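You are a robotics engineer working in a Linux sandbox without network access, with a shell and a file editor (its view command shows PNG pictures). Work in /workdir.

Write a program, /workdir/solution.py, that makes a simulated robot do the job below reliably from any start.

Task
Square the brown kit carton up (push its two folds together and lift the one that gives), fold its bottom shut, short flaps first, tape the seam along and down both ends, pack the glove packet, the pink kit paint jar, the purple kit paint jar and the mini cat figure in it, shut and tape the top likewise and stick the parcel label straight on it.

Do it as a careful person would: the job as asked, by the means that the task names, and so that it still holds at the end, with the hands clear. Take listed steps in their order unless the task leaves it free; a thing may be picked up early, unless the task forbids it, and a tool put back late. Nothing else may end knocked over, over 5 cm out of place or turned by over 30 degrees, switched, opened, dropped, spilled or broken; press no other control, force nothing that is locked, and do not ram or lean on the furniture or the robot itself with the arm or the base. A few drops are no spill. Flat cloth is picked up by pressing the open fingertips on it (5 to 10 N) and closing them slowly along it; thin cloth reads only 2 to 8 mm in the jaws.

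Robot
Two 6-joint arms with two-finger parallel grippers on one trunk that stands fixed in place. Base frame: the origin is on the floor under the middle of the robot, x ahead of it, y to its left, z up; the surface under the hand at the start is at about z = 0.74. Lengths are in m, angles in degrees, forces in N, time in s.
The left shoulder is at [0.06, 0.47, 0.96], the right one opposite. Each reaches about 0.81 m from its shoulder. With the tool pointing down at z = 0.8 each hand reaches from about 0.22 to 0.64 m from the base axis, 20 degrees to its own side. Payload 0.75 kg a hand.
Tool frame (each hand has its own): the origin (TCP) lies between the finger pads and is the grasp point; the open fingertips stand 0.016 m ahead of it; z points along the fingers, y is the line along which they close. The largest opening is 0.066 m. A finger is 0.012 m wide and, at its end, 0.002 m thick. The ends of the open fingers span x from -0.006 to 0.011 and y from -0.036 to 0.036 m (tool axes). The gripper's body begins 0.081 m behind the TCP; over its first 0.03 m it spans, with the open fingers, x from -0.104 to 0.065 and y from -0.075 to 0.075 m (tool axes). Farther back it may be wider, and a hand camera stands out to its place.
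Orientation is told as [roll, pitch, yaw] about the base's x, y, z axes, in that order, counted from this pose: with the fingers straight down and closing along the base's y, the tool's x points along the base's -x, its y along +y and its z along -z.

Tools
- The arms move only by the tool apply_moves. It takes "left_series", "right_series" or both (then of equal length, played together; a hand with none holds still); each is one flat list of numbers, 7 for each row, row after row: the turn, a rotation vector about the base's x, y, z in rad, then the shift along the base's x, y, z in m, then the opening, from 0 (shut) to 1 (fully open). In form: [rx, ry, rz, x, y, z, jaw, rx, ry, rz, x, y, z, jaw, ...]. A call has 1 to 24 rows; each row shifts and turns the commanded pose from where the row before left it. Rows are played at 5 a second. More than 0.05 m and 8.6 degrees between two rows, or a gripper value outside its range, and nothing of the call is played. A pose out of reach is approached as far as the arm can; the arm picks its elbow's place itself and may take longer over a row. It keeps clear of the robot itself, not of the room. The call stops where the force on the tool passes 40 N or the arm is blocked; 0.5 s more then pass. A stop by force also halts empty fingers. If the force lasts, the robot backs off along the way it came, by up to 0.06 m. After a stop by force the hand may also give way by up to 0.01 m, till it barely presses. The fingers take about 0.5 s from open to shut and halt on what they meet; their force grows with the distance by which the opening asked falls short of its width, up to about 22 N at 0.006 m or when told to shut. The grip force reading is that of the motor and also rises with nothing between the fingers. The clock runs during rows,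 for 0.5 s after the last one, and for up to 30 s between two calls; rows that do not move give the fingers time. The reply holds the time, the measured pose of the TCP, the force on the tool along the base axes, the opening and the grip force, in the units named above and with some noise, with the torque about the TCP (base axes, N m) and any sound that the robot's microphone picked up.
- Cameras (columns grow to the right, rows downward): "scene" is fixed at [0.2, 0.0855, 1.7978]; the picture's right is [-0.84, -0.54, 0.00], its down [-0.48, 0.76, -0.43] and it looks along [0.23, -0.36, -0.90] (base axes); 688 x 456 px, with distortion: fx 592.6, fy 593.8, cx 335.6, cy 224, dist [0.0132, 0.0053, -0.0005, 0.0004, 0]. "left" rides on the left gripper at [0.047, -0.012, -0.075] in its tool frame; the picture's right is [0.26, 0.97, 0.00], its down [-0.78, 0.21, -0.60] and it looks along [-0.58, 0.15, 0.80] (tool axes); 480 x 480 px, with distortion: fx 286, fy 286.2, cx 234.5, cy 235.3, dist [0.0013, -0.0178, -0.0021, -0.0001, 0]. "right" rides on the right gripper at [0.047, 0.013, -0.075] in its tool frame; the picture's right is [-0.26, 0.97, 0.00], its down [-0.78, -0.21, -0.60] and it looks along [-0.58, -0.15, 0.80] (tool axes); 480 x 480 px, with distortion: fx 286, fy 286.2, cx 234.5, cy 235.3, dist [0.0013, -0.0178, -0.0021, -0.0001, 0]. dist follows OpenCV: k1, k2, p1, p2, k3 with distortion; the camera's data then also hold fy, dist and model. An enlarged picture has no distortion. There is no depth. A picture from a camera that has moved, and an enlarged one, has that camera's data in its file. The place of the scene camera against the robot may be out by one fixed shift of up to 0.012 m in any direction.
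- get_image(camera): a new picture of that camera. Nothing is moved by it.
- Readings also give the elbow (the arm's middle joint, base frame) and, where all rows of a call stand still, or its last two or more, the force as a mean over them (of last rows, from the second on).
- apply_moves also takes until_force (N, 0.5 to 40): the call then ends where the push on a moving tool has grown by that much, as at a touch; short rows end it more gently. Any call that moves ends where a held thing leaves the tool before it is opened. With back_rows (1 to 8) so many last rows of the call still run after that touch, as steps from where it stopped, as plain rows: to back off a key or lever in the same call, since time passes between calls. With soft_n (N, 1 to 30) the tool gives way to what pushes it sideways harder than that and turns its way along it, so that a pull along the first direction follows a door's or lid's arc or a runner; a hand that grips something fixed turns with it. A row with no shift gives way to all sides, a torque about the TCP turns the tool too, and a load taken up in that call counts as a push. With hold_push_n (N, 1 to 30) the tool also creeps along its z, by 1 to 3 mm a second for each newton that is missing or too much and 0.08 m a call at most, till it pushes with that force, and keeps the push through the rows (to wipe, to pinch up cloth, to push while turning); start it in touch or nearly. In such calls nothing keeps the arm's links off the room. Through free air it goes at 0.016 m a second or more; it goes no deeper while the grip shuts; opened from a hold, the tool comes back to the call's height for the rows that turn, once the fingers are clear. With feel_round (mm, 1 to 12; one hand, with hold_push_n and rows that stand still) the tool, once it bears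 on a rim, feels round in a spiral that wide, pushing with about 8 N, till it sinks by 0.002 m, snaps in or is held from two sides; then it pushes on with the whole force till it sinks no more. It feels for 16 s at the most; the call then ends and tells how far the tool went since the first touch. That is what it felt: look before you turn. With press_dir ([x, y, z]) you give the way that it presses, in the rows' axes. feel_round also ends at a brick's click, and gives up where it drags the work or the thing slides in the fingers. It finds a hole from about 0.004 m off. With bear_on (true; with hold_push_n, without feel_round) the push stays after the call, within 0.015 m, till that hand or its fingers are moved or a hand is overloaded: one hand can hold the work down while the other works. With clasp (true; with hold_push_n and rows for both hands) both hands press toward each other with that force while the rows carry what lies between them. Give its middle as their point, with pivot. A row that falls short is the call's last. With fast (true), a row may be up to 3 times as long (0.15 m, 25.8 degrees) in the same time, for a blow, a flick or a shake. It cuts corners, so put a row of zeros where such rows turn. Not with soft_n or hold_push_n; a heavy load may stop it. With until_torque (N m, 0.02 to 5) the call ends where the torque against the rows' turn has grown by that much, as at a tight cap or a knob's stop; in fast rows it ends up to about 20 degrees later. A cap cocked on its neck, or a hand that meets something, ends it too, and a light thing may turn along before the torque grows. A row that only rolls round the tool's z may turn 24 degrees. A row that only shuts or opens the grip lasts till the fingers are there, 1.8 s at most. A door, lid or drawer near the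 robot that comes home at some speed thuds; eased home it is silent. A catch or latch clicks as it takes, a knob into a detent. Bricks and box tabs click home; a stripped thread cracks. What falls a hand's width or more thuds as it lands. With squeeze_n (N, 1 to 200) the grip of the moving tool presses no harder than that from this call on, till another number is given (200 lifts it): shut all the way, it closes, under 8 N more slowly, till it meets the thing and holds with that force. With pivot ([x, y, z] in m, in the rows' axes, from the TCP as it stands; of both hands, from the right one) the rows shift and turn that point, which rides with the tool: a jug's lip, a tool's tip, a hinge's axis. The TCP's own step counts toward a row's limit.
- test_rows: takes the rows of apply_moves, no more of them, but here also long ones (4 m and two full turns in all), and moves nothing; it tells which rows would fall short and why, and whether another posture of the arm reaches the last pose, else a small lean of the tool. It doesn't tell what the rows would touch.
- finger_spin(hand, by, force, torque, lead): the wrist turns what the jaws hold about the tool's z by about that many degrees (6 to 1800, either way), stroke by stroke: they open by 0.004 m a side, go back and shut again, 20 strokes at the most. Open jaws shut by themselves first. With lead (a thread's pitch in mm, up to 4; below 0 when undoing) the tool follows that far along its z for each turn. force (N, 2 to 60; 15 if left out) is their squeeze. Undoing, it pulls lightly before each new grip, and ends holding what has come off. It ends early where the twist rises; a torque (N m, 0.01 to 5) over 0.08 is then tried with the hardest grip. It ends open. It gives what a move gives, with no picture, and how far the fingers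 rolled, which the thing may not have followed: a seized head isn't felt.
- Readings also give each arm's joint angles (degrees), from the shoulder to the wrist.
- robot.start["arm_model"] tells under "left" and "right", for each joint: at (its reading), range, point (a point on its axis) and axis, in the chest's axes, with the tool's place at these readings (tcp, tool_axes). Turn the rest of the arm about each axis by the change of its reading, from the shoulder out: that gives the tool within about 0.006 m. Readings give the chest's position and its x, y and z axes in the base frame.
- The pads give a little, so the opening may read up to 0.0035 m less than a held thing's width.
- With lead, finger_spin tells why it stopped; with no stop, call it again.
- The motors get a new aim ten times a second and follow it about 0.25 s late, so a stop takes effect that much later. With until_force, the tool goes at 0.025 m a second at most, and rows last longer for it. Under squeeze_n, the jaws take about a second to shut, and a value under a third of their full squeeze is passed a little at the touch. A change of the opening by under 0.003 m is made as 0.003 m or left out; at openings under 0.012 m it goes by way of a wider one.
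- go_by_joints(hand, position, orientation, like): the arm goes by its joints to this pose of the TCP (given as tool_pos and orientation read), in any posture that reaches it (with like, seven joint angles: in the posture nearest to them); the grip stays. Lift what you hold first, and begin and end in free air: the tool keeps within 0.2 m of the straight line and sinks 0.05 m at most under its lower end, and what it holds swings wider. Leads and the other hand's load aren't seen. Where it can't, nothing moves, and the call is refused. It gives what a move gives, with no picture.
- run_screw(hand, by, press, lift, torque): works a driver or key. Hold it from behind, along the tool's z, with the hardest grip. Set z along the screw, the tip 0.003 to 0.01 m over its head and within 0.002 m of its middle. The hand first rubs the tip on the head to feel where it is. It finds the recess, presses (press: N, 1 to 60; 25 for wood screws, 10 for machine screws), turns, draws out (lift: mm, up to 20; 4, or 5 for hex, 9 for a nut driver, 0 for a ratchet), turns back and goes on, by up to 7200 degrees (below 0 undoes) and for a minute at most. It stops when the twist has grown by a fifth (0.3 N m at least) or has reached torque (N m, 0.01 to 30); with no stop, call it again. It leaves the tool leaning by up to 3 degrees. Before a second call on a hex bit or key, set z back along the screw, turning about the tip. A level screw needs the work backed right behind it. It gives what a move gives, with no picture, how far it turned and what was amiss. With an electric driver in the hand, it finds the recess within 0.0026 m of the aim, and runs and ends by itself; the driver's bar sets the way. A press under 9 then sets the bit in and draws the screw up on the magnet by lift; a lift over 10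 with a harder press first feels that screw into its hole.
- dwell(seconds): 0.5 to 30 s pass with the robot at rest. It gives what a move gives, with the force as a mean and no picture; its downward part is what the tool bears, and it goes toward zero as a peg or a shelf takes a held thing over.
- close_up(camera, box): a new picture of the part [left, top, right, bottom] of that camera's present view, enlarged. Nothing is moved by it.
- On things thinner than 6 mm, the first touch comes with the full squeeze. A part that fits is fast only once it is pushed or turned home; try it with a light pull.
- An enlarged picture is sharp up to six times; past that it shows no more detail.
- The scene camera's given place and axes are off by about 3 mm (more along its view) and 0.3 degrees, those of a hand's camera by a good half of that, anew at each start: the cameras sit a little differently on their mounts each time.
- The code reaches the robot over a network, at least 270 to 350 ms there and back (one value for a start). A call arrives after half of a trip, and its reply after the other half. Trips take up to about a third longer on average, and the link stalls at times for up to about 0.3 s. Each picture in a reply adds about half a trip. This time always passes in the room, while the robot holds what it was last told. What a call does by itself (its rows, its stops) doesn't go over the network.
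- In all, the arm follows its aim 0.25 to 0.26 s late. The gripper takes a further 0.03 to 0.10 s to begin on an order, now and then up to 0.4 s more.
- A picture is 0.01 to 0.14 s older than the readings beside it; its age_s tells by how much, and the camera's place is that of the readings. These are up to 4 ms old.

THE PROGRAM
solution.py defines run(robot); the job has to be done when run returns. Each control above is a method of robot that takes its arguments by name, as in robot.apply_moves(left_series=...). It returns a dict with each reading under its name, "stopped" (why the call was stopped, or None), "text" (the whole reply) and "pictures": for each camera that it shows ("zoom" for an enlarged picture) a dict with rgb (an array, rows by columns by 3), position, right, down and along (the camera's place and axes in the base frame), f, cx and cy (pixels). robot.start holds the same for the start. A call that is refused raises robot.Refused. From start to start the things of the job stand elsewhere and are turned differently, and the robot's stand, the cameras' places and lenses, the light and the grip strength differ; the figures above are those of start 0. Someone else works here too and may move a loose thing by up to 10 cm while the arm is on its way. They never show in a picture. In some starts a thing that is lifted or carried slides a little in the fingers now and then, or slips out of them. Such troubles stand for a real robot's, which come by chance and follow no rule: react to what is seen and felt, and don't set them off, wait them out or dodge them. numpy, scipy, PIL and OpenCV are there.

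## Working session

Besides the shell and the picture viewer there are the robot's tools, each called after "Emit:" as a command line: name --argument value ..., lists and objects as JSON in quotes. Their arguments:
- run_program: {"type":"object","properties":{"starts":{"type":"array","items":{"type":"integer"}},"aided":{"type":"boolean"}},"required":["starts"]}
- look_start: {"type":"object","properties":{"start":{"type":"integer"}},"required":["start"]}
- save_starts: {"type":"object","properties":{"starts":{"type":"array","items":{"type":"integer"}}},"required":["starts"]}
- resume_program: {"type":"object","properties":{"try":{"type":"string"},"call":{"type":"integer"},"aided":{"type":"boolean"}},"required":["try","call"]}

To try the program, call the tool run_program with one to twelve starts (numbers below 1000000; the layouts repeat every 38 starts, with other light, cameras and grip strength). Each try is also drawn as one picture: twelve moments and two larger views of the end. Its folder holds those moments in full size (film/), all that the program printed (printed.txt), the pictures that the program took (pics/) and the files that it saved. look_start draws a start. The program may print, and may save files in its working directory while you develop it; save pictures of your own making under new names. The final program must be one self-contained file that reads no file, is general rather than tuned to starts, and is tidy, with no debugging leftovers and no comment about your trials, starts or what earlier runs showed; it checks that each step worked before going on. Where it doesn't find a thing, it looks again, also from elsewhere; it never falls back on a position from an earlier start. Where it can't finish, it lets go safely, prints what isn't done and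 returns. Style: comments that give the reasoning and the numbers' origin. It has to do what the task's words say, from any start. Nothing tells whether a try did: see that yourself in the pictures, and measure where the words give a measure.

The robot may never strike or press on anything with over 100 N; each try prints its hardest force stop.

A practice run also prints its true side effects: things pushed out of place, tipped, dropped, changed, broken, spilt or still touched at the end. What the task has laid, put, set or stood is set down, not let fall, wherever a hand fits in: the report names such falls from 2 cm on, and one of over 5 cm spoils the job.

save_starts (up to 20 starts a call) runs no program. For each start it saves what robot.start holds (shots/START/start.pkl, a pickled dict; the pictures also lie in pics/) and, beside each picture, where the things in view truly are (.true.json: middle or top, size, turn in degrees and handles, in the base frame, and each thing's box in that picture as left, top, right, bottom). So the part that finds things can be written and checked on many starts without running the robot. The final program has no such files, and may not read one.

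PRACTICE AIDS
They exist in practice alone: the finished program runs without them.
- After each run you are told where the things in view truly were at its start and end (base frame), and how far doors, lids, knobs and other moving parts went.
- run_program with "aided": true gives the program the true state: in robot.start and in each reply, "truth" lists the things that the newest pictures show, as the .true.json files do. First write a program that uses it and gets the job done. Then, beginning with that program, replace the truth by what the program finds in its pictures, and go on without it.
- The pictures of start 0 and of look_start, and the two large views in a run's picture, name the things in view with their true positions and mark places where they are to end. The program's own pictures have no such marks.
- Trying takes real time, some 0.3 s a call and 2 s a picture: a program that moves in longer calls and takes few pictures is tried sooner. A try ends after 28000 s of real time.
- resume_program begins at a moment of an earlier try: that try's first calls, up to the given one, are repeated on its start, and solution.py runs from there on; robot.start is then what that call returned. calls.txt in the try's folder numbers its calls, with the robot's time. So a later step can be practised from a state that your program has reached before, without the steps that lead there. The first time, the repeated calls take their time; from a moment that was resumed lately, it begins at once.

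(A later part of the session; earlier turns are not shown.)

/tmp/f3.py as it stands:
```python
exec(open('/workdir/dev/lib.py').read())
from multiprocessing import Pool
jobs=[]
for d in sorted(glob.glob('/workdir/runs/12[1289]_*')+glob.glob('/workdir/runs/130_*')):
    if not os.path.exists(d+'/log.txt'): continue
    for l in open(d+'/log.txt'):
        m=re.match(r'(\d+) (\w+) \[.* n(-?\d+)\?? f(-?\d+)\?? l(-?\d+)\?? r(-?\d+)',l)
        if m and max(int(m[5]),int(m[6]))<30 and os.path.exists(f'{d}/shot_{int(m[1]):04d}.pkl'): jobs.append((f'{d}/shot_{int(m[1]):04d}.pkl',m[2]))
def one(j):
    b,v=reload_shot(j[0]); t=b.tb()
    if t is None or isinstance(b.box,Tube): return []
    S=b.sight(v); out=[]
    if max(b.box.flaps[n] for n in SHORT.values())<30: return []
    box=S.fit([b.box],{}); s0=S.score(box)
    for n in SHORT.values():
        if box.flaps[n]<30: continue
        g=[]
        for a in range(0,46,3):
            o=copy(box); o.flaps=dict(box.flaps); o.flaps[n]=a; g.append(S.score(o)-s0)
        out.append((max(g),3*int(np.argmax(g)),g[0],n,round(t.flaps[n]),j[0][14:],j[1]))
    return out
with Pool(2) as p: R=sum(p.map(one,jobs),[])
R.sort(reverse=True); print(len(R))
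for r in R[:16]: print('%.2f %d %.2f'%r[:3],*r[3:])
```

View /workdir/v/a.png

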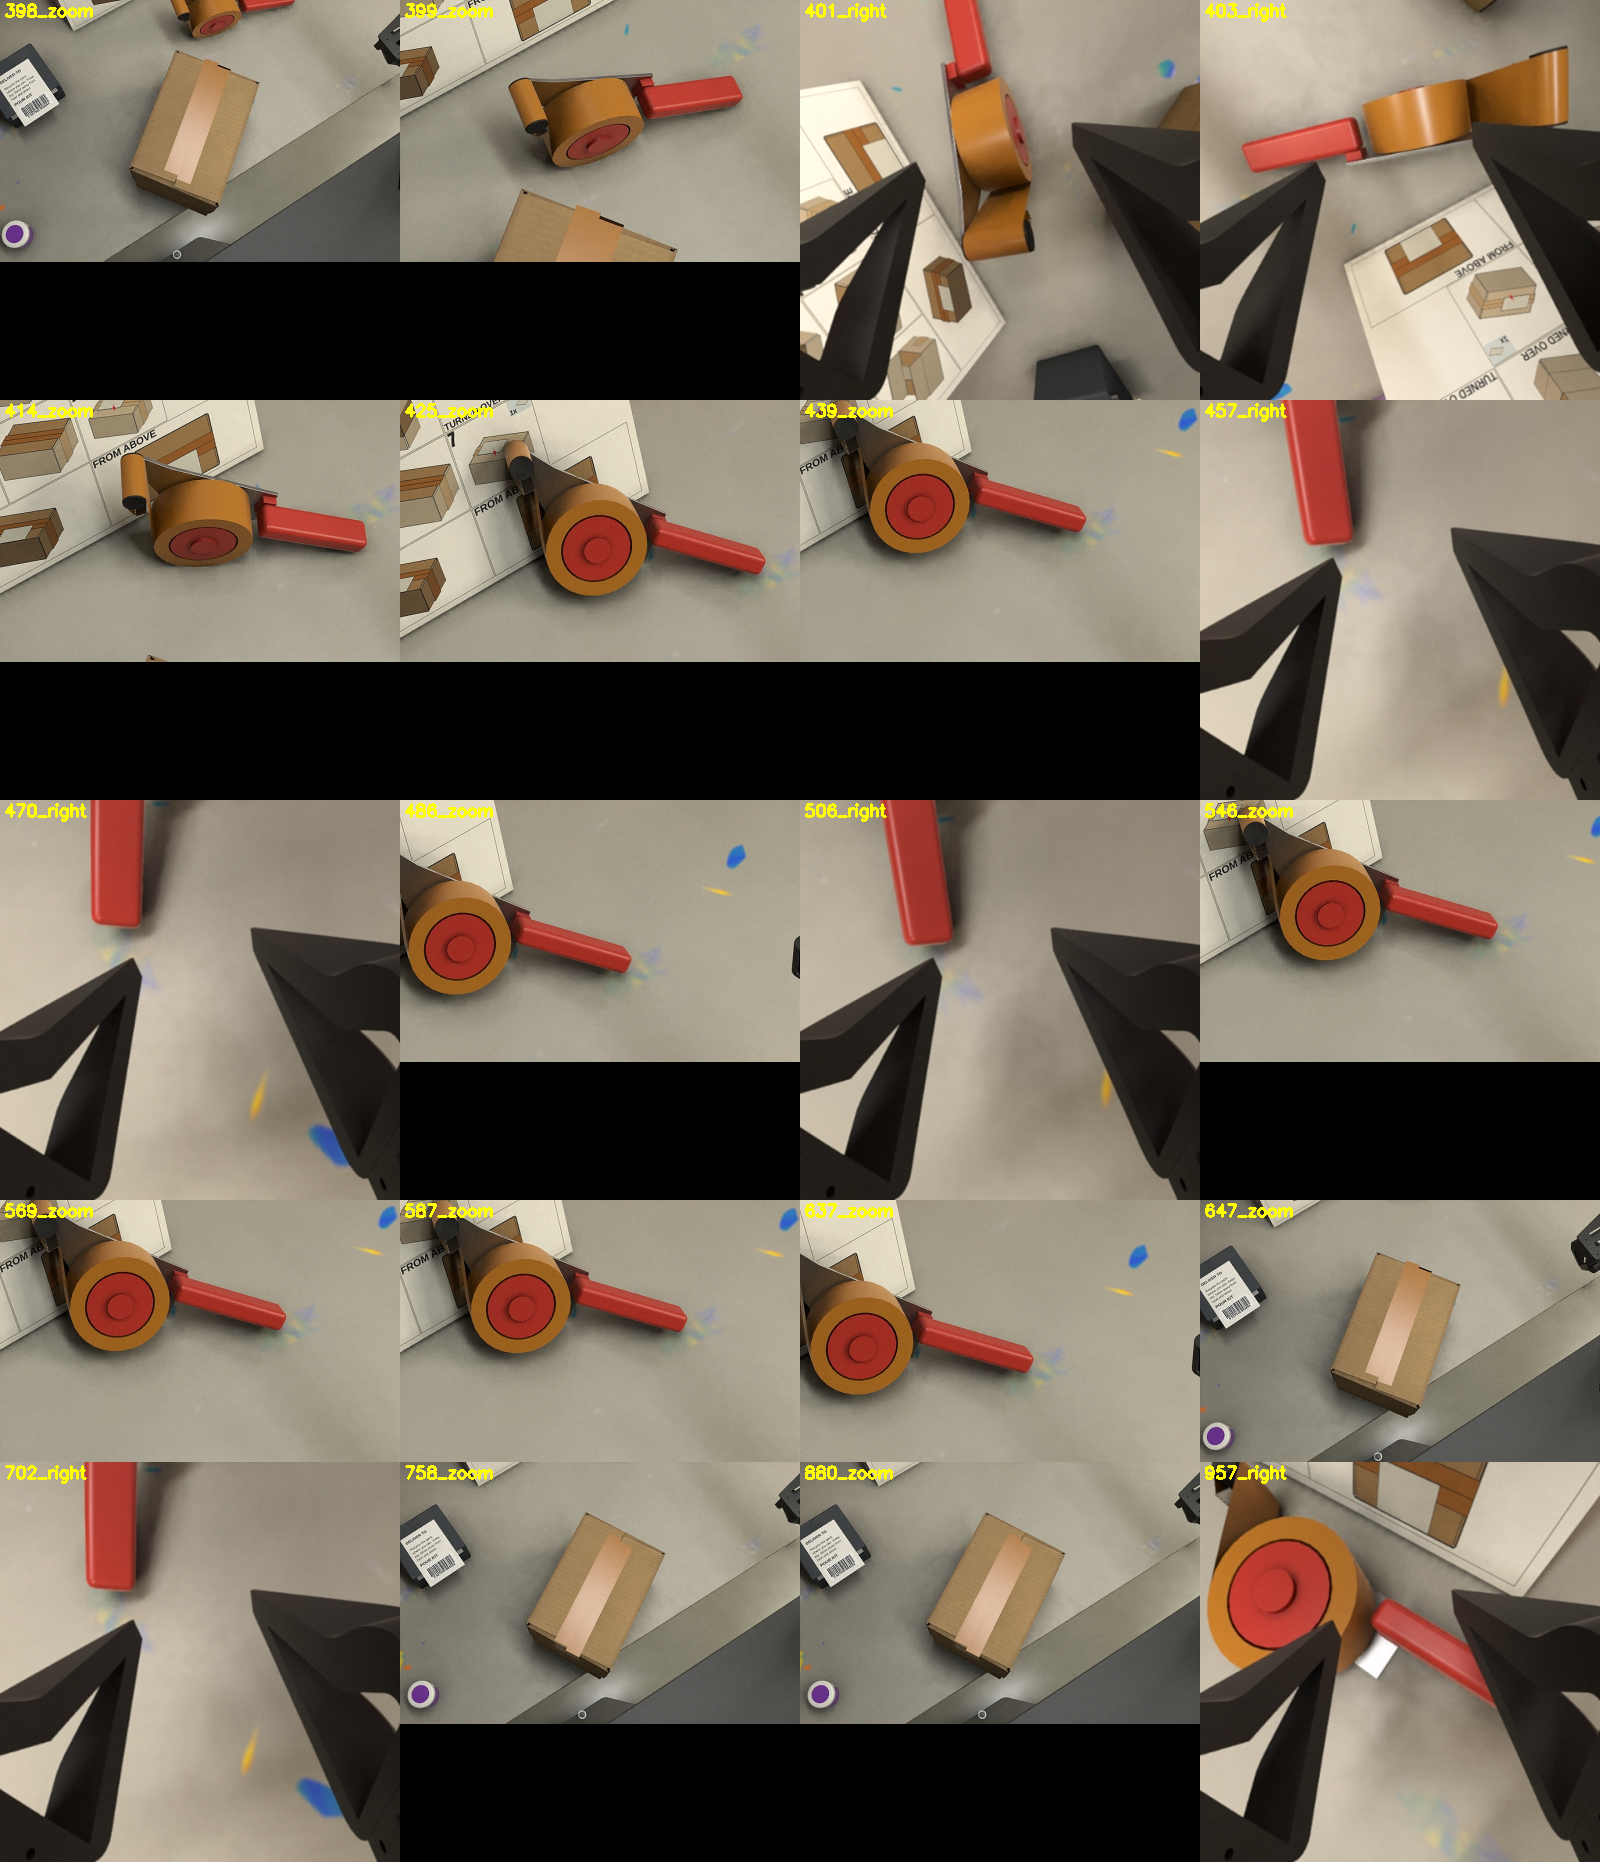

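```bash
cd /workdir && python3 - <<'EOF'
import glob,re
def show(s,pic,n=20):
    d=f'runs/133_start{s}'
    calls=[l.split() for l in open(d+'/calls.txt')]
    pics=sorted({int(f.split('/')[-1].split('_')[0]) for f in glob.glob(d+'/pics/*.png')})[1:]
    ci=[i for i,c in enumerate(calls) if c[3] in('get_image','close_up')]
    i=ci[pics.index(pic)]
    print(s,pic,'call',calls[i][0],' '.join(f"{float(calls[k][1])-float(calls[k-1][1]):.1f}{calls[k][3][0] if calls[k][3]!='apply_moves' else ''}" for k in range(i+1,i+n)))
for s,p in ((270,738),(277,747),(269,780),(272,623),(273,982),(276,764),(271,661),(274,785),(275,722),(270,1050),(277,805)): show(s,p,24)
EOF
cat src/x_dev.py; cat exp/f3.py; cat dev/mk.py
```

```text
270 738 call 681 1.5 1.1 1.3 1.3 1.5 3.5 2.0 1.1 1.6 1.1 1.5 1.1 2.4 1.1g 1.3g 0.3c 2.9 0.4g 3.4 0.4g 3.6 0.4g 3.8
277 747 call 692 1.4 1.0 1.0 1.1 1.4 3.4 2.0 1.1 1.6 1.0 1.5 1.0 2.1 1.0g 1.0g 0.4c 2.3 0.3g 3.6 0.3g 3.8 0.3g 4.0
269 780 call 724 1.6 1.4 1.1 3.4 1.4 4.0 1.1 2.2 1.1 1.2 1.2 1.7 1.0 1.3 1.6 1.9 4.2 1.0 1.1 1.6 1.6 4.0 1.1
272 623 call 571 1.5 1.4 3.9 1.5 5.9 1.3 1.0 1.1 1.1 2.2 1.1 1.0 1.4 1.5 1.0 1.1 1.7 4.3 1.0 1.1 1.7 1.6 2.9
273 982 call 923 1.5 1.5 1.1 3.5 1.5 3.9 1.1 2.3 1.0 1.1 1.3 1.6 1.1 2.1 1.9 1.8 4.2 1.1 1.1 1.7 1.7 2.9 1.0
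276 764 call 707 1.4 1.4 3.4 1.4 3.9 1.0 1.2 1.0 2.2 1.1 1.2 2.6 1.0 1.3 1.7 4.4 1.0 1.6 1.6 4.0 1.1 1.7 1.6
271 661 call 608 1.4 1.4 3.1 1.4 5.5 1.1 1.0 1.0 2.3 1.0 1.0 1.2 2.5 1.0 1.2 1.7 2.1 4.1 1.0 1.0 1.7 1.6 2.8
274 785 call 728 1.4 1.4 3.4 1.8 4.0 1.0 2.2 1.0 1.0 1.2 1.4 1.0 1.2 1.8 1.6 4.0 1.1 1.0 1.6 1.6 2.8 1.6 1.6
275 722 call 666 1.3 1.1 1.4 3.5 1.4 4.3 1.1 1.0 1.0 2.2 1.6 1.2 1.7 1.0 1.0 1.6 1.6 4.1 1.1 1.6 1.6 4.0 1.1
270 1050 call 986 2.0 1.1 1.5 3.5 1.5 4.7 1.0 2.3 1.3 1.7 1.2 1.0 1.6 1.7 4.0 1.1 1.1 1.7 1.6 1.4 2.8 1.1 1.6
277 805 call 748 1.4 1.1 1.4 3.4 1.4 3.3 2.2 1.0 1.1 1.2 1.4 1.0 1.2 1.6 4.3 1.3 1.0 1.0 1.6 1.7 2.7 1.0 1.0
import pickle,warnings,base64,itertools,zlib,sys,traceback
TOPCLASS=[c for c in list(globals().values()) if isinstance(c,type) and issubclass(c,Body)][-1]
warnings.simplefilter('ignore')
V=vec; P=itertools.product; HANDTEST=False
def r3(v,n=3): return np.round(np.asarray(v,float),n).tolist() if n else np.round(v).astype(int).tolist()
def mm(v): return r3(np.asarray(v)*1e3,0)
def log(*a):
    with open('log.txt','a') as f: print(*a,file=f)
def freeze(o):
    n=type(o).__name__
    if n=='View': return ('@',n,dict(K=o.K,given=o.given,T=o.T,free=np.ones(o.free.shape,np.uint8),side=None))
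    if n in ('Arm','Tube','Box'): return ('@',n,freeze(o.__dict__))
    return {k:freeze(v) for k,v in o.items()} if isinstance(o,dict) else o
def thaw(o):
    if isinstance(o,tuple) and len(o)==3 and isinstance(o[0],str) and o[0]=='@':
        n=object.__new__(globals()[o[1]]); n.__dict__.update(thaw(o[2])); return n
    return {k:thaw(v) for k,v in o.items()} if isinstance(o,dict) else o
def true_tube(T):
    """T: name -> truth entry. The flat frame (6 dof) and the angle."""
    g=lambda k:T.get('brown kit carton '+k); W=[g(w+' wall')['now'] if w!='back' else 180-g('back wall')['now'] for w in ('left','right','back') if g(w+' wall')]
    if not W: return None
    a=np.mean(W); u=V(cos(a),0,sin(a)); n=V(-sin(a),0,cos(a)); M={'front':V(0.11,0,BOARD),'back':V(0.11,0,BOARD)+0.15*u,'left':V(0,0,BOARD)+0.075*u,'right':V(0.22,0,BOARD)+0.075*u}
    O={'back':Z,'left':n,'right':-n}; A=[];B=[]
    for w,p in M.items():
        h=0.051 if w in ('front','back') else 0.047
        for end,s in (('top',1),('bottom',-1)):
            t=g(f'{w} {end} flap')
            if t: A.append(p+s*h*Y); B.append(t['pivot'])
        t=g(w+' wall')
        if t: A.append(p+O[w]*BOARD/2); B.append(t['centre'])
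    if 'brown kit carton' in T: A.append(M['front']-Z*BOARD/2); B.append(T['brown kit carton']['centre'])
    if len(A)<4: return None
    A,B=np.array(A),np.array(B); R=Rotation.align_vectors(B-B.mean(0),A-A.mean(0))[0].as_matrix()
    return Tube(pose(B.mean(0)-R@A.mean(0),R),a)
def true_box(T,like,gauge):
    t=true_tube(T)
    if t is None: return None
    t.frame=gauge@t.frame
    if isinstance(like,Tube): return t
    b=t.as_box(); end='bottom'
    if b.frame[2,2]<0: b.frame=b.frame@pose((0,0,-HEIGHT),rot(Y,180)); b.skew=-b.skew; end='top'
    if b.frame[:3,0]@like.frame[:3,0]<0: b.frame=b.frame@pose(R=rot(Z,180))
    b.flaps=dict(like.flaps); b.seen=[]
    for w in ('front','back','left','right'):
        f=T.get(f'brown kit carton {w} {end} flap')
        if f: k=min(SIDES,key=lambda k:norm(b.hinge(k,0)[:3,3]-at(gauge,f['pivot']))); b.flaps[k]=f['now']; b.seen.append(k)
    return b
def show(b):
    if b is None: return 'none'
    K=b.frame; s=f"{mm(K[:3,3])} h{heading(K[:3,0]):.1f}"+(f" tilt{np.degrees(np.arccos(min(K[2,2],1))):.0f}" if K[2,2]<0.9995 else '')
    return s+(f" a{b.angle:.1f}" if isinstance(b,Tube) else f" sk{b.skew:.1f} "+' '.join(f"{k[0]}{v:.0f}{'' if k in getattr(b,'seen',SIDES) else '?'}" for k,v in b.flaps.items()))
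class Bot(TOPCLASS):
    cheat=False; verbose=False
    def __init__(s,robot,states=()):
        st=[x for x in states if abs(x['t']-robot.start['t'])<0.02] or ([min(states,key=lambda x:np.abs(x['arms']['left'][2]['q']-np.delete(robot.start['left_joint angles'],2)).sum())] if states and robot.start['t']>0 else [])
        if st:
            s.__dict__.update(thaw(st[0])); s.robot=robot; s.left,s.right=s.arms['left'],s.arms['right']; log('resumed',s.n); s.__dict__.setdefault('homes',{h:s.choose_home(h) for h in HANDS})
        else:
            s.n=0; s.t=0; s.truth={}; s.now={}; s.gauge=np.eye(4); s.done=[]; s.tag=''; TOPCLASS.__init__(s,robot); s.note(robot.start)
    def ck(s,name):
        pickle.dump(freeze({k:v for k,v in s.__dict__.items() if k not in ('robot','left','right','last','verbose','cheat','overview')}),open(f'ck_{name}.pkl','wb')); open('cks.txt','a').write(f'{name} {s.n} {s.t:.0f}\n')
    def note(s,r):
        if r.get('truth') and r.get('pictures'):
            s.now={}
            for t in r['truth']: s.now[t['name']+('2' if t['name'] in s.now else '')]=t
            s.truth.update(s.now)
        elif r.get('truth'):
            s.now={}
            for t in r['truth']: s.now[t['name']+('2' if t['name'] in s.now else '')]=t
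    def call(s,name,**k):
        r=TOPCLASS.call(s,name,**k); s.n+=1; s.t=r.get('t',s.t); s.note(r); s.last=r
        extra=[l for l in r['text'].split('\n') if l and not l.startswith(('left_','right_','chest','t:','taken')) and 'joints allow' not in l and 'of its own' not in l and 'so far' not in l and ('heard' not in l or 'thud' in l) and l!=r['stopped']]
        if extra or r['stopped']: log(s.n,'!!',re.sub(r'stopped in|: the force on the tool passed its limit|\(the readings.*stop\)|; the commanded pose.*|hand|, approached as far as the arm can','',f"{r['stopped'] or ''} {extra or ''}"),s.where())
        for c,p in (r.get('pictures') or {}).items():
            p=dict(p,rgb=cv2.imencode('.png',np.asarray(p['rgb'],np.uint8))[1])
            pickle.dump(dict(pic=p,cam=k.get('camera'),state=freeze({k:v for k,v in s.__dict__.items() if k in ('arms','box','places','gauge','front','left_edge','overhead_fix','mounts','mount_fix','homes')}),truth=r.get('truth'),tag=s.where()),open(f'shot_{s.n:04d}.pkl','wb'))
        return r
    def where(s):
        return '>'.join(dict.fromkeys(f.name for f in traceback.extract_stack() if hasattr(TOPCLASS,f.name) and f.name not in ('call','play','move','swing','look','look_down','find_box','best')))
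    def tb(s): return true_box(s.now,s.box,s.gauge)
    def say(s,tag='',hands=HANDS):
        log(s.n,tag,*[f"{h[0].upper()}{mm(s.arms[h].lag)}w{s.arms[h].width*1e3:.1f}" for h in hands],show(s.tb()))
    def rate(s,*a,**k): s.found=TOPCLASS.rate(s,*a,**k); return s.found
    def best(s,side,make,*a,**k):
        o=TOPCLASS.best(s,side,make,*a,**k); s.rate(side,[make(*o)],*a[1:4])
        if s.verbose==1 or s.found[0]<0.004: log(s.n,'best',s.where(),side,[r3(x,2) if np.ndim(x)<2 else '.' for x in o],mm(s.found[0]))
        return o
    def trace(s,*a,**k):
        s.tr=True; r=TOPCLASS.trace(s,*a,**k); s.tr=False; return r
    def move(s,*a,**k):
        r=TOPCLASS.move(s,*a,**k)
        print(s.n,s.where(),*[f"{h[0].upper()}{mm(s.arms[h].lag)}w{s.arms[h].width*1e3:.1f}" for h in HANDS],show(s.tb()) if s.box else '',file=open('moves.txt','a'))
        return r
    def survey(s):
        TOPCLASS.survey(s); s.call('get_image',camera='scene'); t=true_tube(s.now)
        if t: s.gauge=s.box.frame@inv(standing(*t.frame[:2,3],TABLE,heading(t.frame[:3,0])))
        log('flat',show(s.box),'gauge',mm(at(s.gauge,(0.4,-0.1,TABLE))-V(0.4,-0.1,TABLE)),f'{heading(s.gauge[:3,0]):.1f} edges {s.front:.3f} {s.left_edge:.3f}',*[f'{n[:4]}{s.off(n)}' for n in s.places if n!=LEAFLET])
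    def true_place(s,name,like=None):
        like=s.places[name] if like is None else like
        key={PACKET:'glove packet',CAT:'mini cat figure',FEEDER:'parcel label',EMPTY:'none',GUN:'red tape gun'}.get(name,'jar')
        L=[s.gauge@pose(t['centre'],rot(Z,t['yaw']))@pose((0.0365,0.009,0) if name==GUN else (0,0,0)) for k,t in s.now.items() if key in k and 'centre' in t]
        return min(L,key=lambda K:norm((K-like)[:3,3])) if L else None
    def off(s,name):
        K=s.true_place(name)
        return '?' if K is None else mm((s.places[name]-K)[:2,3])+([] if 'jar' in name else [round(wrap(heading(s.places[name][:3,0])-heading(K[:3,0]),180))])
    def check_place(s,side,name):
        r=TOPCLASS.check_place(s,side,name); (r is None or s.verbose==1 or name in (GUN,FEEDER) and max(np.abs(s.off(name)) if s.off(name)!='?' else [0])>3) and log(s.n,'check',name[:4],None if r is None else 'ok',s.off(name)); return r
    def find_again(s,name):
        TOPCLASS.find_again(s,name); log(s.n,'AGAIN',name,mm(s.places[name][:3,3]),s.off(name))
    def carry(s,side,name,plan,*a):
        r=TOPCLASS.carry(s,side,name,plan,*a); (not r or s.verbose==1) and log(s.n,'carry',side,name[:4],r,mm(plan[2][:3,3]),'lean',round(np.degrees(np.arccos(min(1,-plan[0][2,2]))))); return r
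    def report(s,t): log(s.n,'RETRY',t,traceback.format_exc().count('') and '>'.join(f.name for f in traceback.extract_tb(sys.exc_info()[2])[1:]))
    def find_box(s,**k):
        K=s.box.frame; est=dict(getattr(s.box,'flaps',{})); s.fb=getattr(s,'fb',int(s.left.q[0]*100))+1
        if HANDTEST and s.fb%3==0: s.hand_test(HANDS[s.fb%2],k)
        try: TOPCLASS.find_box(s,**k)
        finally:
            t=s.tb(); b=s.box; e=''
            if t:
                m=FLAT_MIDDLE if isinstance(b,Tube) else 0*X; d=(at(b.frame,m)-at(t.frame,m))[:2]; h=wrap(heading(b.frame[:3,0])-heading(t.frame[:3,0]))
                if norm(d)>0.003 or abs(h)>1.2: e+=f' ERR{mm(d)},{h:.1f}'
                e+=''.join(f' {n[0]}~{b.flaps[n]:.0f}' for n in est if abs(b.flaps[n]-t.flaps[n])>5)+(f' a~{b.angle:.0f}' if not est and abs(b.angle-t.angle)>5 else '')
                d=(t.frame-K)[:2,3]; h=wrap(heading(t.frame[:3,0])-heading(K[:3,0]))
                if norm(d)>0.008 or abs(h)>3: e+=f' moved{mm(d)},{h:.0f}'
            log(s.n,s.where().replace('>insist','').split('>')[-1][:9],re.sub(r', (7[34].|91.|84.)\]',']',show(t)+e).replace(', ',','))
    def hand_test(s,side,k):
        s.go_home(*HANDS); tube=isinstance(s.box,Tube); v=s.look_from_hand(side,at(s.box.frame,(0.15,0,0.03) if tube else 0*X))
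        if not v: return log(s.n,'HAND',side,'no room')
        S=s.sight(v); G=[Tube(s.box.frame,a) for a in (88,45,2)] if tube else [s.box]; b=S.fit(G,k); t=s.tb()
        e=t and (mm((b.frame-t.frame)[:2,3]),round(wrap(heading(b.frame[:3,0])-heading(t.frame[:3,0])),1),round(b.angle-t.angle) if tube else [round(b.flaps[n]-t.flaps[n]) for n in SIDES])
        print(s.n,side[0],s.where().replace('>insist','').split('>')[-1][:9],S.believes(b),f'{S.area(b):.2f} {S.edges(b.parts()):.2f}',e,file=open('hand.txt','a'))
    def unbend(s,st,fl,*a):
        t=s.tb(); TOPCLASS.unbend(s,st,fl,*a)
        if s.verbose==1: log(s.n,'unbend',*[f'{n} est {abs(s.box.flaps[n])*1.445+17:.0f} true {t.flaps[n] if t else 0:.0f}' for n in fl.values()])
    def plan_room(s): r=TOPCLASS.plan_room(s); any(r) and log(s.n,'ROOM',r); return r
    def push_feeder(s,g,w): n=FEEDER if FEEDER in s.places else EMPTY; a=s.places[n]; TOPCLASS.push_feeder(s,g,w); a is not s.places[n] and log(s.n,'pushed',mm(at(inv(g),s.places[n][:3,3])),round(heading((inv(g)@s.places[n])[:3,0])))
    def pin_ledge(s,w,h): r=TOPCLASS.pin_ledge(s,w,h); log(s.n,'pin',*w,f'h{h*1e3:.1f} miss {r*1e3:.1f} e{s.err*1e3:.0f}',mm(s.left.lag)); return r
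    def feel_table(s,*a): s.err=TOPCLASS.feel_table(s,*a); return s.err
    def true_gun(s):
        t=s.now.get('red tape gun'); N=s.right.tcp@inv(GUN_HOLD)
        if not t: return None
        c,h=at(s.gauge,t['centre']),at(s.gauge,t['handles'][0])
        f=lambda p:np.r_[(N[:3,:3]@spin(p)@V(-.0936,-.0176,0)-(h-c))*1e3,np.degrees(np.arccos((N[:3,:3]@spin(p))[2,2]))-t['tilt'],p*0.01]
        p=least_squares(f,np.ones(3)*.1).x; R=N[:3,:3]@spin(p); s.inhand=p
        return pose(c+R@V(.0365,.009,0),R)
    def gunsay(s,tag='',face=None,file='log.txt'):
        log=lambda *a:print(*a,file=open(file,'a'))
        G=s.true_gun(); b=s.tb()
        if G is None or b is None: return log(s.n,tag,'?')
        N=s.right.tcp@inv(GUN_HOLD); p=at(inv(b.frame),at(G,ROLLER))
        if face: p=V((p-face[0])@face[1],p[1],(p-face[0])@face[2])
        log(s.n,tag,mm(p),'in hand',r3(s.inhand,0),mm(at(inv(N),at(G,ROLLER))-ROLLER),'box',mm(at(inv(s.box.frame),b.frame[:3,3])))
    def sight_gun(s):
        TOPCLASS.sight_gun(s); G=s.true_gun(); log(s.n,f'sight droop {-np.degrees(turn_between(GUN_HOLD,s.hold))[1]:.1f}','' if G is None else f'true {s.inhand[1]:.1f}')
    def roll(s,face,along,slope,off):
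        r=TOPCLASS.roll(s,face,along,slope,off); k='F' if face is END else 'S'
        if isinstance(s.verbose,str) and k in s.verbose: s.gunsay(f'{k} {along*1e3:.0f} {off*1e3:.0f} {r or ""}',face)
        s.gunsay(f'{k} {along*1e3:.0f} {off*1e3:.0f} {r or ""}',face,'rolls.txt')
        s.tag+=(' '+k if off>0.01 and s.tag[-1:]!=k else '')+''.join(f" {'' if x=='rip' else x}{along*1e3:.0f}" for x in r)
        if r and off<0.01 and 'red tape gun' in s.now and s.tb(): G=s.true_gun(); s.lat=getattr(s,'lat',[])+[(at(inv(s.tb().frame),at(G,ROLLER))[1]*1e3,s.inhand[2])]
        return r
    def seam_taped(s): r=TOPCLASS.seam_taped(s); t=s.tb(); t and r!=(t.flaps['left']>80) and log(s.n,'TAPE CHECK WRONG',r); return r
    def travel(s,side,T,boxes,width=None):
        q=s.arms[side].joints_for(T,0.005); c=1 if q is None else s.room(side,boxes,width).clearance(q)
        c<0.003 and log(s.n,'tight travel',s.where(),side,mm(c)); return TOPCLASS.travel(s,side,T,boxes,width)
    def tape(s):
        s.tag=''; s.lat=[]
        try: return TOPCLASS.tape(s)
        finally: log(s.n,'tape',re.sub(r'(?<=\d) (?=-?\d)',',',s.tag),*(['| lat,rot',r3(np.min(s.lat,0),0),r3(np.max(s.lat,0),0)] if s.lat else []))
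    def pack(s): TOPCLASS.pack(s); s.go_home(*HANDS); s.look_down(s.box.frame[:3,3],0.15); s.inbox()
    def stick_label(s):
        TOPCLASS.stick_label(s); t=s.now.get('parcel label'); K=s.tb().frame; log(s.n,'LABEL',t and (mm(at(inv(K)@s.gauge,t['centre'])),round(wrap(t['yaw']+heading(s.gauge[:3,0])-heading(K[:3,0])+90,180)-90*0),t['tilt']))
    def find_label(s,v,pat,near):
        r=TOPCLASS.find_label(s,v,pat,near); t=s.now.get('parcel label'); K=s.box.frame
        log(s.n,f'label seen {r[0]:.2f}',mm(at(inv(K),r[1][:3,3])),round(wrap(heading((inv(K)@r[1])[:3,0])+90,180),1),'true',t and (mm(at(inv(K)@s.gauge,t['centre'])),round(wrap(t['yaw']+heading(s.gauge[:3,0])-heading(K[:3,0])+90,180)),t['tilt']),s.label_hold,'box',s.tb() and mm(at(inv(K),s.tb().frame[:3,3]))); return r
    def seal_bottom(s): s.seal()
    def seal_top(s): s.seal()
    def inbox(s):
        log(s.n,'in box',[(k[:5],mm(at(inv(s.box.frame)@s.gauge,V(*t['centre']))),round(wrap(t['yaw']-heading(s.box.frame[:3,0]),180)),t['tilt']) for k,t in s.now.items() if ('jar' in k or 'cat' in k or 'glove' in k) and 'centre' in t])
    def steps(s,*names):
        for n in names:
            if n in s.done: continue
            try: getattr(s,n)()
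            except Exception as e: log('TROUBLE' if isinstance(e,Trouble) else 'ERROR',n,repr(e),'>'.join(f'{f.name}' for f in traceback.extract_tb(e.__traceback__)[1:]),'' if isinstance(e,Trouble) else traceback.extract_tb(e.__traceback__)[-1].line); s.call('get_image',camera='scene'); return False
            s.done.append(n); s.ck(n)
        return True
ALL='survey make_room square_up shut_bottom seal_bottom swivel flip fill shut_top seal_top take_label stick_label put_back'.split()
def run(robot):
    b=Bot(robot,STATES); b.steps(*ALL)
"""mk.py exp/file.py [run_dir ckname]...: builds solution.py from src/[a-w]*.py + the dev helpers + an experiment"""
import sys,pickle,base64,glob,zlib
src=''.join(open(f).read() for f in sorted(glob.glob('src/[a-x]_*.py'))); S=[]
for run,ck in zip(sys.argv[2::2],sys.argv[3::2]):
    for d in sorted(glob.glob(f'runs/{run}')+glob.glob(f'runs/{run}_*')):
        for f in glob.glob(f'{d}/ck_{ck}.pkl'):
            S.append(pickle.load(open(f,'rb'))); print('resume',d,'call',S[-1]['n'])
src+=f'STATES=pickle.loads(zlib.decompress(base64.b64decode({base64.b64encode(zlib.compress(pickle.dumps(S)))!r})))\n'
open('solution.py','w').write(src+open(sys.argv[1]).read())
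```

```bash
cd /workdir && ls -t exp | head -12; grep -l "turn_gun_over\|tip_gun\|drop" exp/*.py | tail; cat src/c_vision.py | sed -n '95,230p'; cat dev/lib.py; cat dev/ov.sh; nproc
```

```text
g1.py
h3.py
h2.py
h1.py
g4.py
g3.py
g2.py
f3.py
f9.py
f8.py
f7.py
f6.py
exp/h1.py
exp/h2.py
exp/h3.py
        a, b = np.asarray(a, float), np.asarray(b, float)
        count = max(2, int(norm(b - a) / step))
        rows += [(p, p + 0.002 * unit(b - a)) for p in a + np.outer((np.arange(count) + 0.5) / count, b - a)]
    return np.array(rows)


def find_steps(view, image, points, reach, least):
    """Looks across each edge, within reach pixels, for where the image falls most steeply.

    Seen from the camera, an edge runs with its bright side on the left. Gives which points had
    such a step, the pixels where it lies and the edges' normals in the picture."""
    here, ahead = view.pixels(points[:, 0]), view.pixels(points[:, 1])
    along = (ahead - here) / np.maximum(np.linalg.norm(ahead - here, axis=1, keepdims=True), 1e-9)
    normal = np.column_stack([-along[:, 1], along[:, 0]])
    offsets = np.arange(-reach - 2, reach + 2.1, 0.5)
    line = here[:, None] + offsets[None, :, None] * normal[:, None]
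    profile = np.mean([sample(image, line + k * along[:, None]) for k in (-1.5, 0, 1.5)], 0)
    profile = ndimage.gaussian_filter1d(profile, 1.5, axis=1)
    free = ndimage.minimum_filter1d(sample(view.free, line), 9, axis=1)[:, 3:-3] > 0.99
    fall = np.where(free, profile[:, :-6] - profile[:, 6:], 0)
    best = np.argmax(fall[:, 1:-1] * (1 - 0.3 * (offsets[4:-4] / reach) ** 2), axis=1) + 1
    a, b, c = (fall[np.arange(len(best)), best + k] for k in (-1, 0, 1))
    found = (b > least) & (b >= a) & (b >= c) & (a > 0) & (c > 0) & free[:, free.shape[1] // 2]
    offset = offsets[3:-3][best] + 0.25 * (a - c) / np.minimum(a - 2 * b + c, -1e-9)
    return found, here + offset[:, None] * normal, normal


# Hue (the angle of blue against red, both taken against green), its tolerance, and the
# strength from which it counts in full; measured on the things themselves.
HUES = {'brown': (-55, 22, 0.27), 'pink': (28, 14, 0.35), 'purple': (61, 14, 0.35), 'blue': (145, 22, 0.45),
        'red': (-3, 12, 0.6), 'orange': (-56, 18, 0.75)}


def tint(view, name):
    """How much each pixel is of that colour, from 0 to 1."""
    if name not in view.tints:
        if len(view.tints) > 1:  # no pattern has more than two colours
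            view.tints.clear()
        light, red, blue = np.moveaxis(view.colours, -1, 0)
        strength = np.hypot(red, blue)
        if name in ('light', 'white'):
            image = np.clip(0.6 + light if name == 'light' else light / 0.25, 0, 1) * np.clip(2 - strength / 0.2, 0, 1)
        elif name == 'dark':
            image = np.clip((-0.2 - light) / 0.5, 0, 1)
        elif name == 'relief':  # grey with shading, as opposed to the even table
            slope = np.hypot(*np.gradient(cv2.GaussianBlur(light, (0, 0), view.scale / 2000))) * view.scale / 1000
            image = cv2.GaussianBlur(np.clip(slope / 0.03 - 0.3, 0, 1) * (strength < 0.16) * view.free, (0, 0), view.scale / 200)
        else:
            hue, tolerance, full = HUES[name]
            off = wrap(np.degrees(np.arctan2(blue, red)) - hue) / tolerance
            image = np.clip((strength / full - 0.2) / 0.8, 0, 1) * np.exp(-off ** 4) * np.clip((light + 1.6) / 0.5, 0, 1)
        view.tints[name] = image.astype(np.float32)
    return view.tints[name]


# A pattern is a list of level patches: (colour, weight, points in the thing's frame).


def rectangle(x0, x1, y0, y1, z, step=0.003):
    xs, ys = (a + (b - a) * (np.arange(n) + 0.5) / n
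              for a, b, n in ((a, b, int((b - a) / step) + 1) for a, b in ((x0, x1), (y0, y1))))
    return np.array([(x, y, z) for x in xs for y in ys])


def border(x0, x1, y0, y1, z, width, step=0.003):
    """A band round a rectangle, or within its edge if the width is negative."""
    grow, shrink = max(width, 0), max(-width, 0)
    a0, a1, b0, b1 = x0 - grow, x1 + grow, y0 - grow, y1 + grow
    x0, x1, y0, y1 = x0 + shrink, x1 - shrink, y0 + shrink, y1 - shrink
    return np.vstack([rectangle(*part, z, step) for part in
                      ((a0, x0, b0, b1), (x1, a1, b0, b1), (x0, x1, b0, y0), (x0, x1, y1, b1))])


def ring(inner, outer, z, step=0.0015):
    points = rectangle(-outer, outer, -outer, outer, z, step)
    radius = np.hypot(points[:, 0], points[:, 1])
    return points[(radius >= inner) & (radius < outer)]


def likeness(views, pattern, T):
    """How well the pictures show the pattern at T, up to about 1, and what share of it they see."""
    total, least = 0, 1
    for colour, weight, points in pattern:
        looks = np.array([view.look_up(tint(view, colour), at(T, points)[None]) for view in views])[:, :, 0]
        seen = looks[:, 1].sum(0)
        total += weight * (looks[:, 0] * looks[:, 1]).sum() / (seen.sum() + 0.02 * len(points))
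        least = min(least, np.minimum(seen, 1).mean())
    return total, least


def climb(score, steps, rounds=5):
    """The best offsets near 0 for a score, by trying steps that are halved in each round."""
    p, best = np.zeros(len(steps)), score(np.zeros(len(steps)))
    for step in np.outer(0.5 ** np.arange(rounds), steps):
        for _ in range(8):
            before = best
            for change in np.vstack([np.diag(step), -np.diag(step)]):
                value = score(p + change)
                if value > best:
                    p, best = p + change, value
            if best == before:
                break
    return p


def slid(T, p):
    """T moved on the table by p[:2] and turned about its own upright axis by p[2]."""
    return pose(T[:3, 3] + vec(p[0], p[1], 0), rot(Z, p[2]) @ T[:3, :3])


def refine(score, T, turn, rounds=5):
    return slid(T, climb(lambda p: score(slid(T, p)), (0.004, 0.004, turn), rounds))


def plan(views, colour, z):
    """That colour's share at each point of the grid, over all the views that see the point."""
    points = grid(z)
    looks = np.array([view.look_up(tint(view, colour), points) for view in views])
    return ((looks[:, 0] * looks[:, 1]).sum(0) / (looks[:, 1].sum(0) + 0.3)).astype(np.float32)


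def search(views, pattern, height, yaws, allowed):
    """The pose, among the allowed points of the grid, at which the pattern shows best. Paint
    splashes and prints fall apart here, since the views agree only at a patch's true height."""
    plans = [plan(views, colour, height + points[:, 2].mean()) for colour, _, points in pattern]
    best = -np.inf, None
    for yaw in yaws:
        score = 0
        for shares, (_, weight, points) in zip(plans, pattern):
            cells = np.round((points @ rot(Z, yaw).T)[:, :2] / 0.004).astype(int)
            half = np.abs(cells).max()
            kernel = np.zeros((2 * half + 1,) * 2, np.float32)
            np.add.at(kernel, tuple((cells + half).T), weight / len(points))
            score = score + cv2.filter2D(shares, -1, kernel, borderType=cv2.BORDER_CONSTANT)
        score = np.where(allowed, score, -9)
        if score.max() > best[0]:
import glob as _g
for _f in sorted(_g.glob('/workdir/src/[a-x]_*.py')): exec(compile(open(_f).read(),_f,'exec'))
np.set_printoptions(precision=3,suppress=True,linewidth=170)
exec(open('/workdir/dev/data.py').read())
for d in runs/$1_start*; do echo "== $(basename $d) $(tail -1 $d/cks.txt)"; grep -E 'TROUBLE|ERROR|RETRY|!!|AGAIN|LABEL|WRONG|pushed|carry|ROOM' $d/log.txt | cut -c1-${2:-200}; done
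2
```

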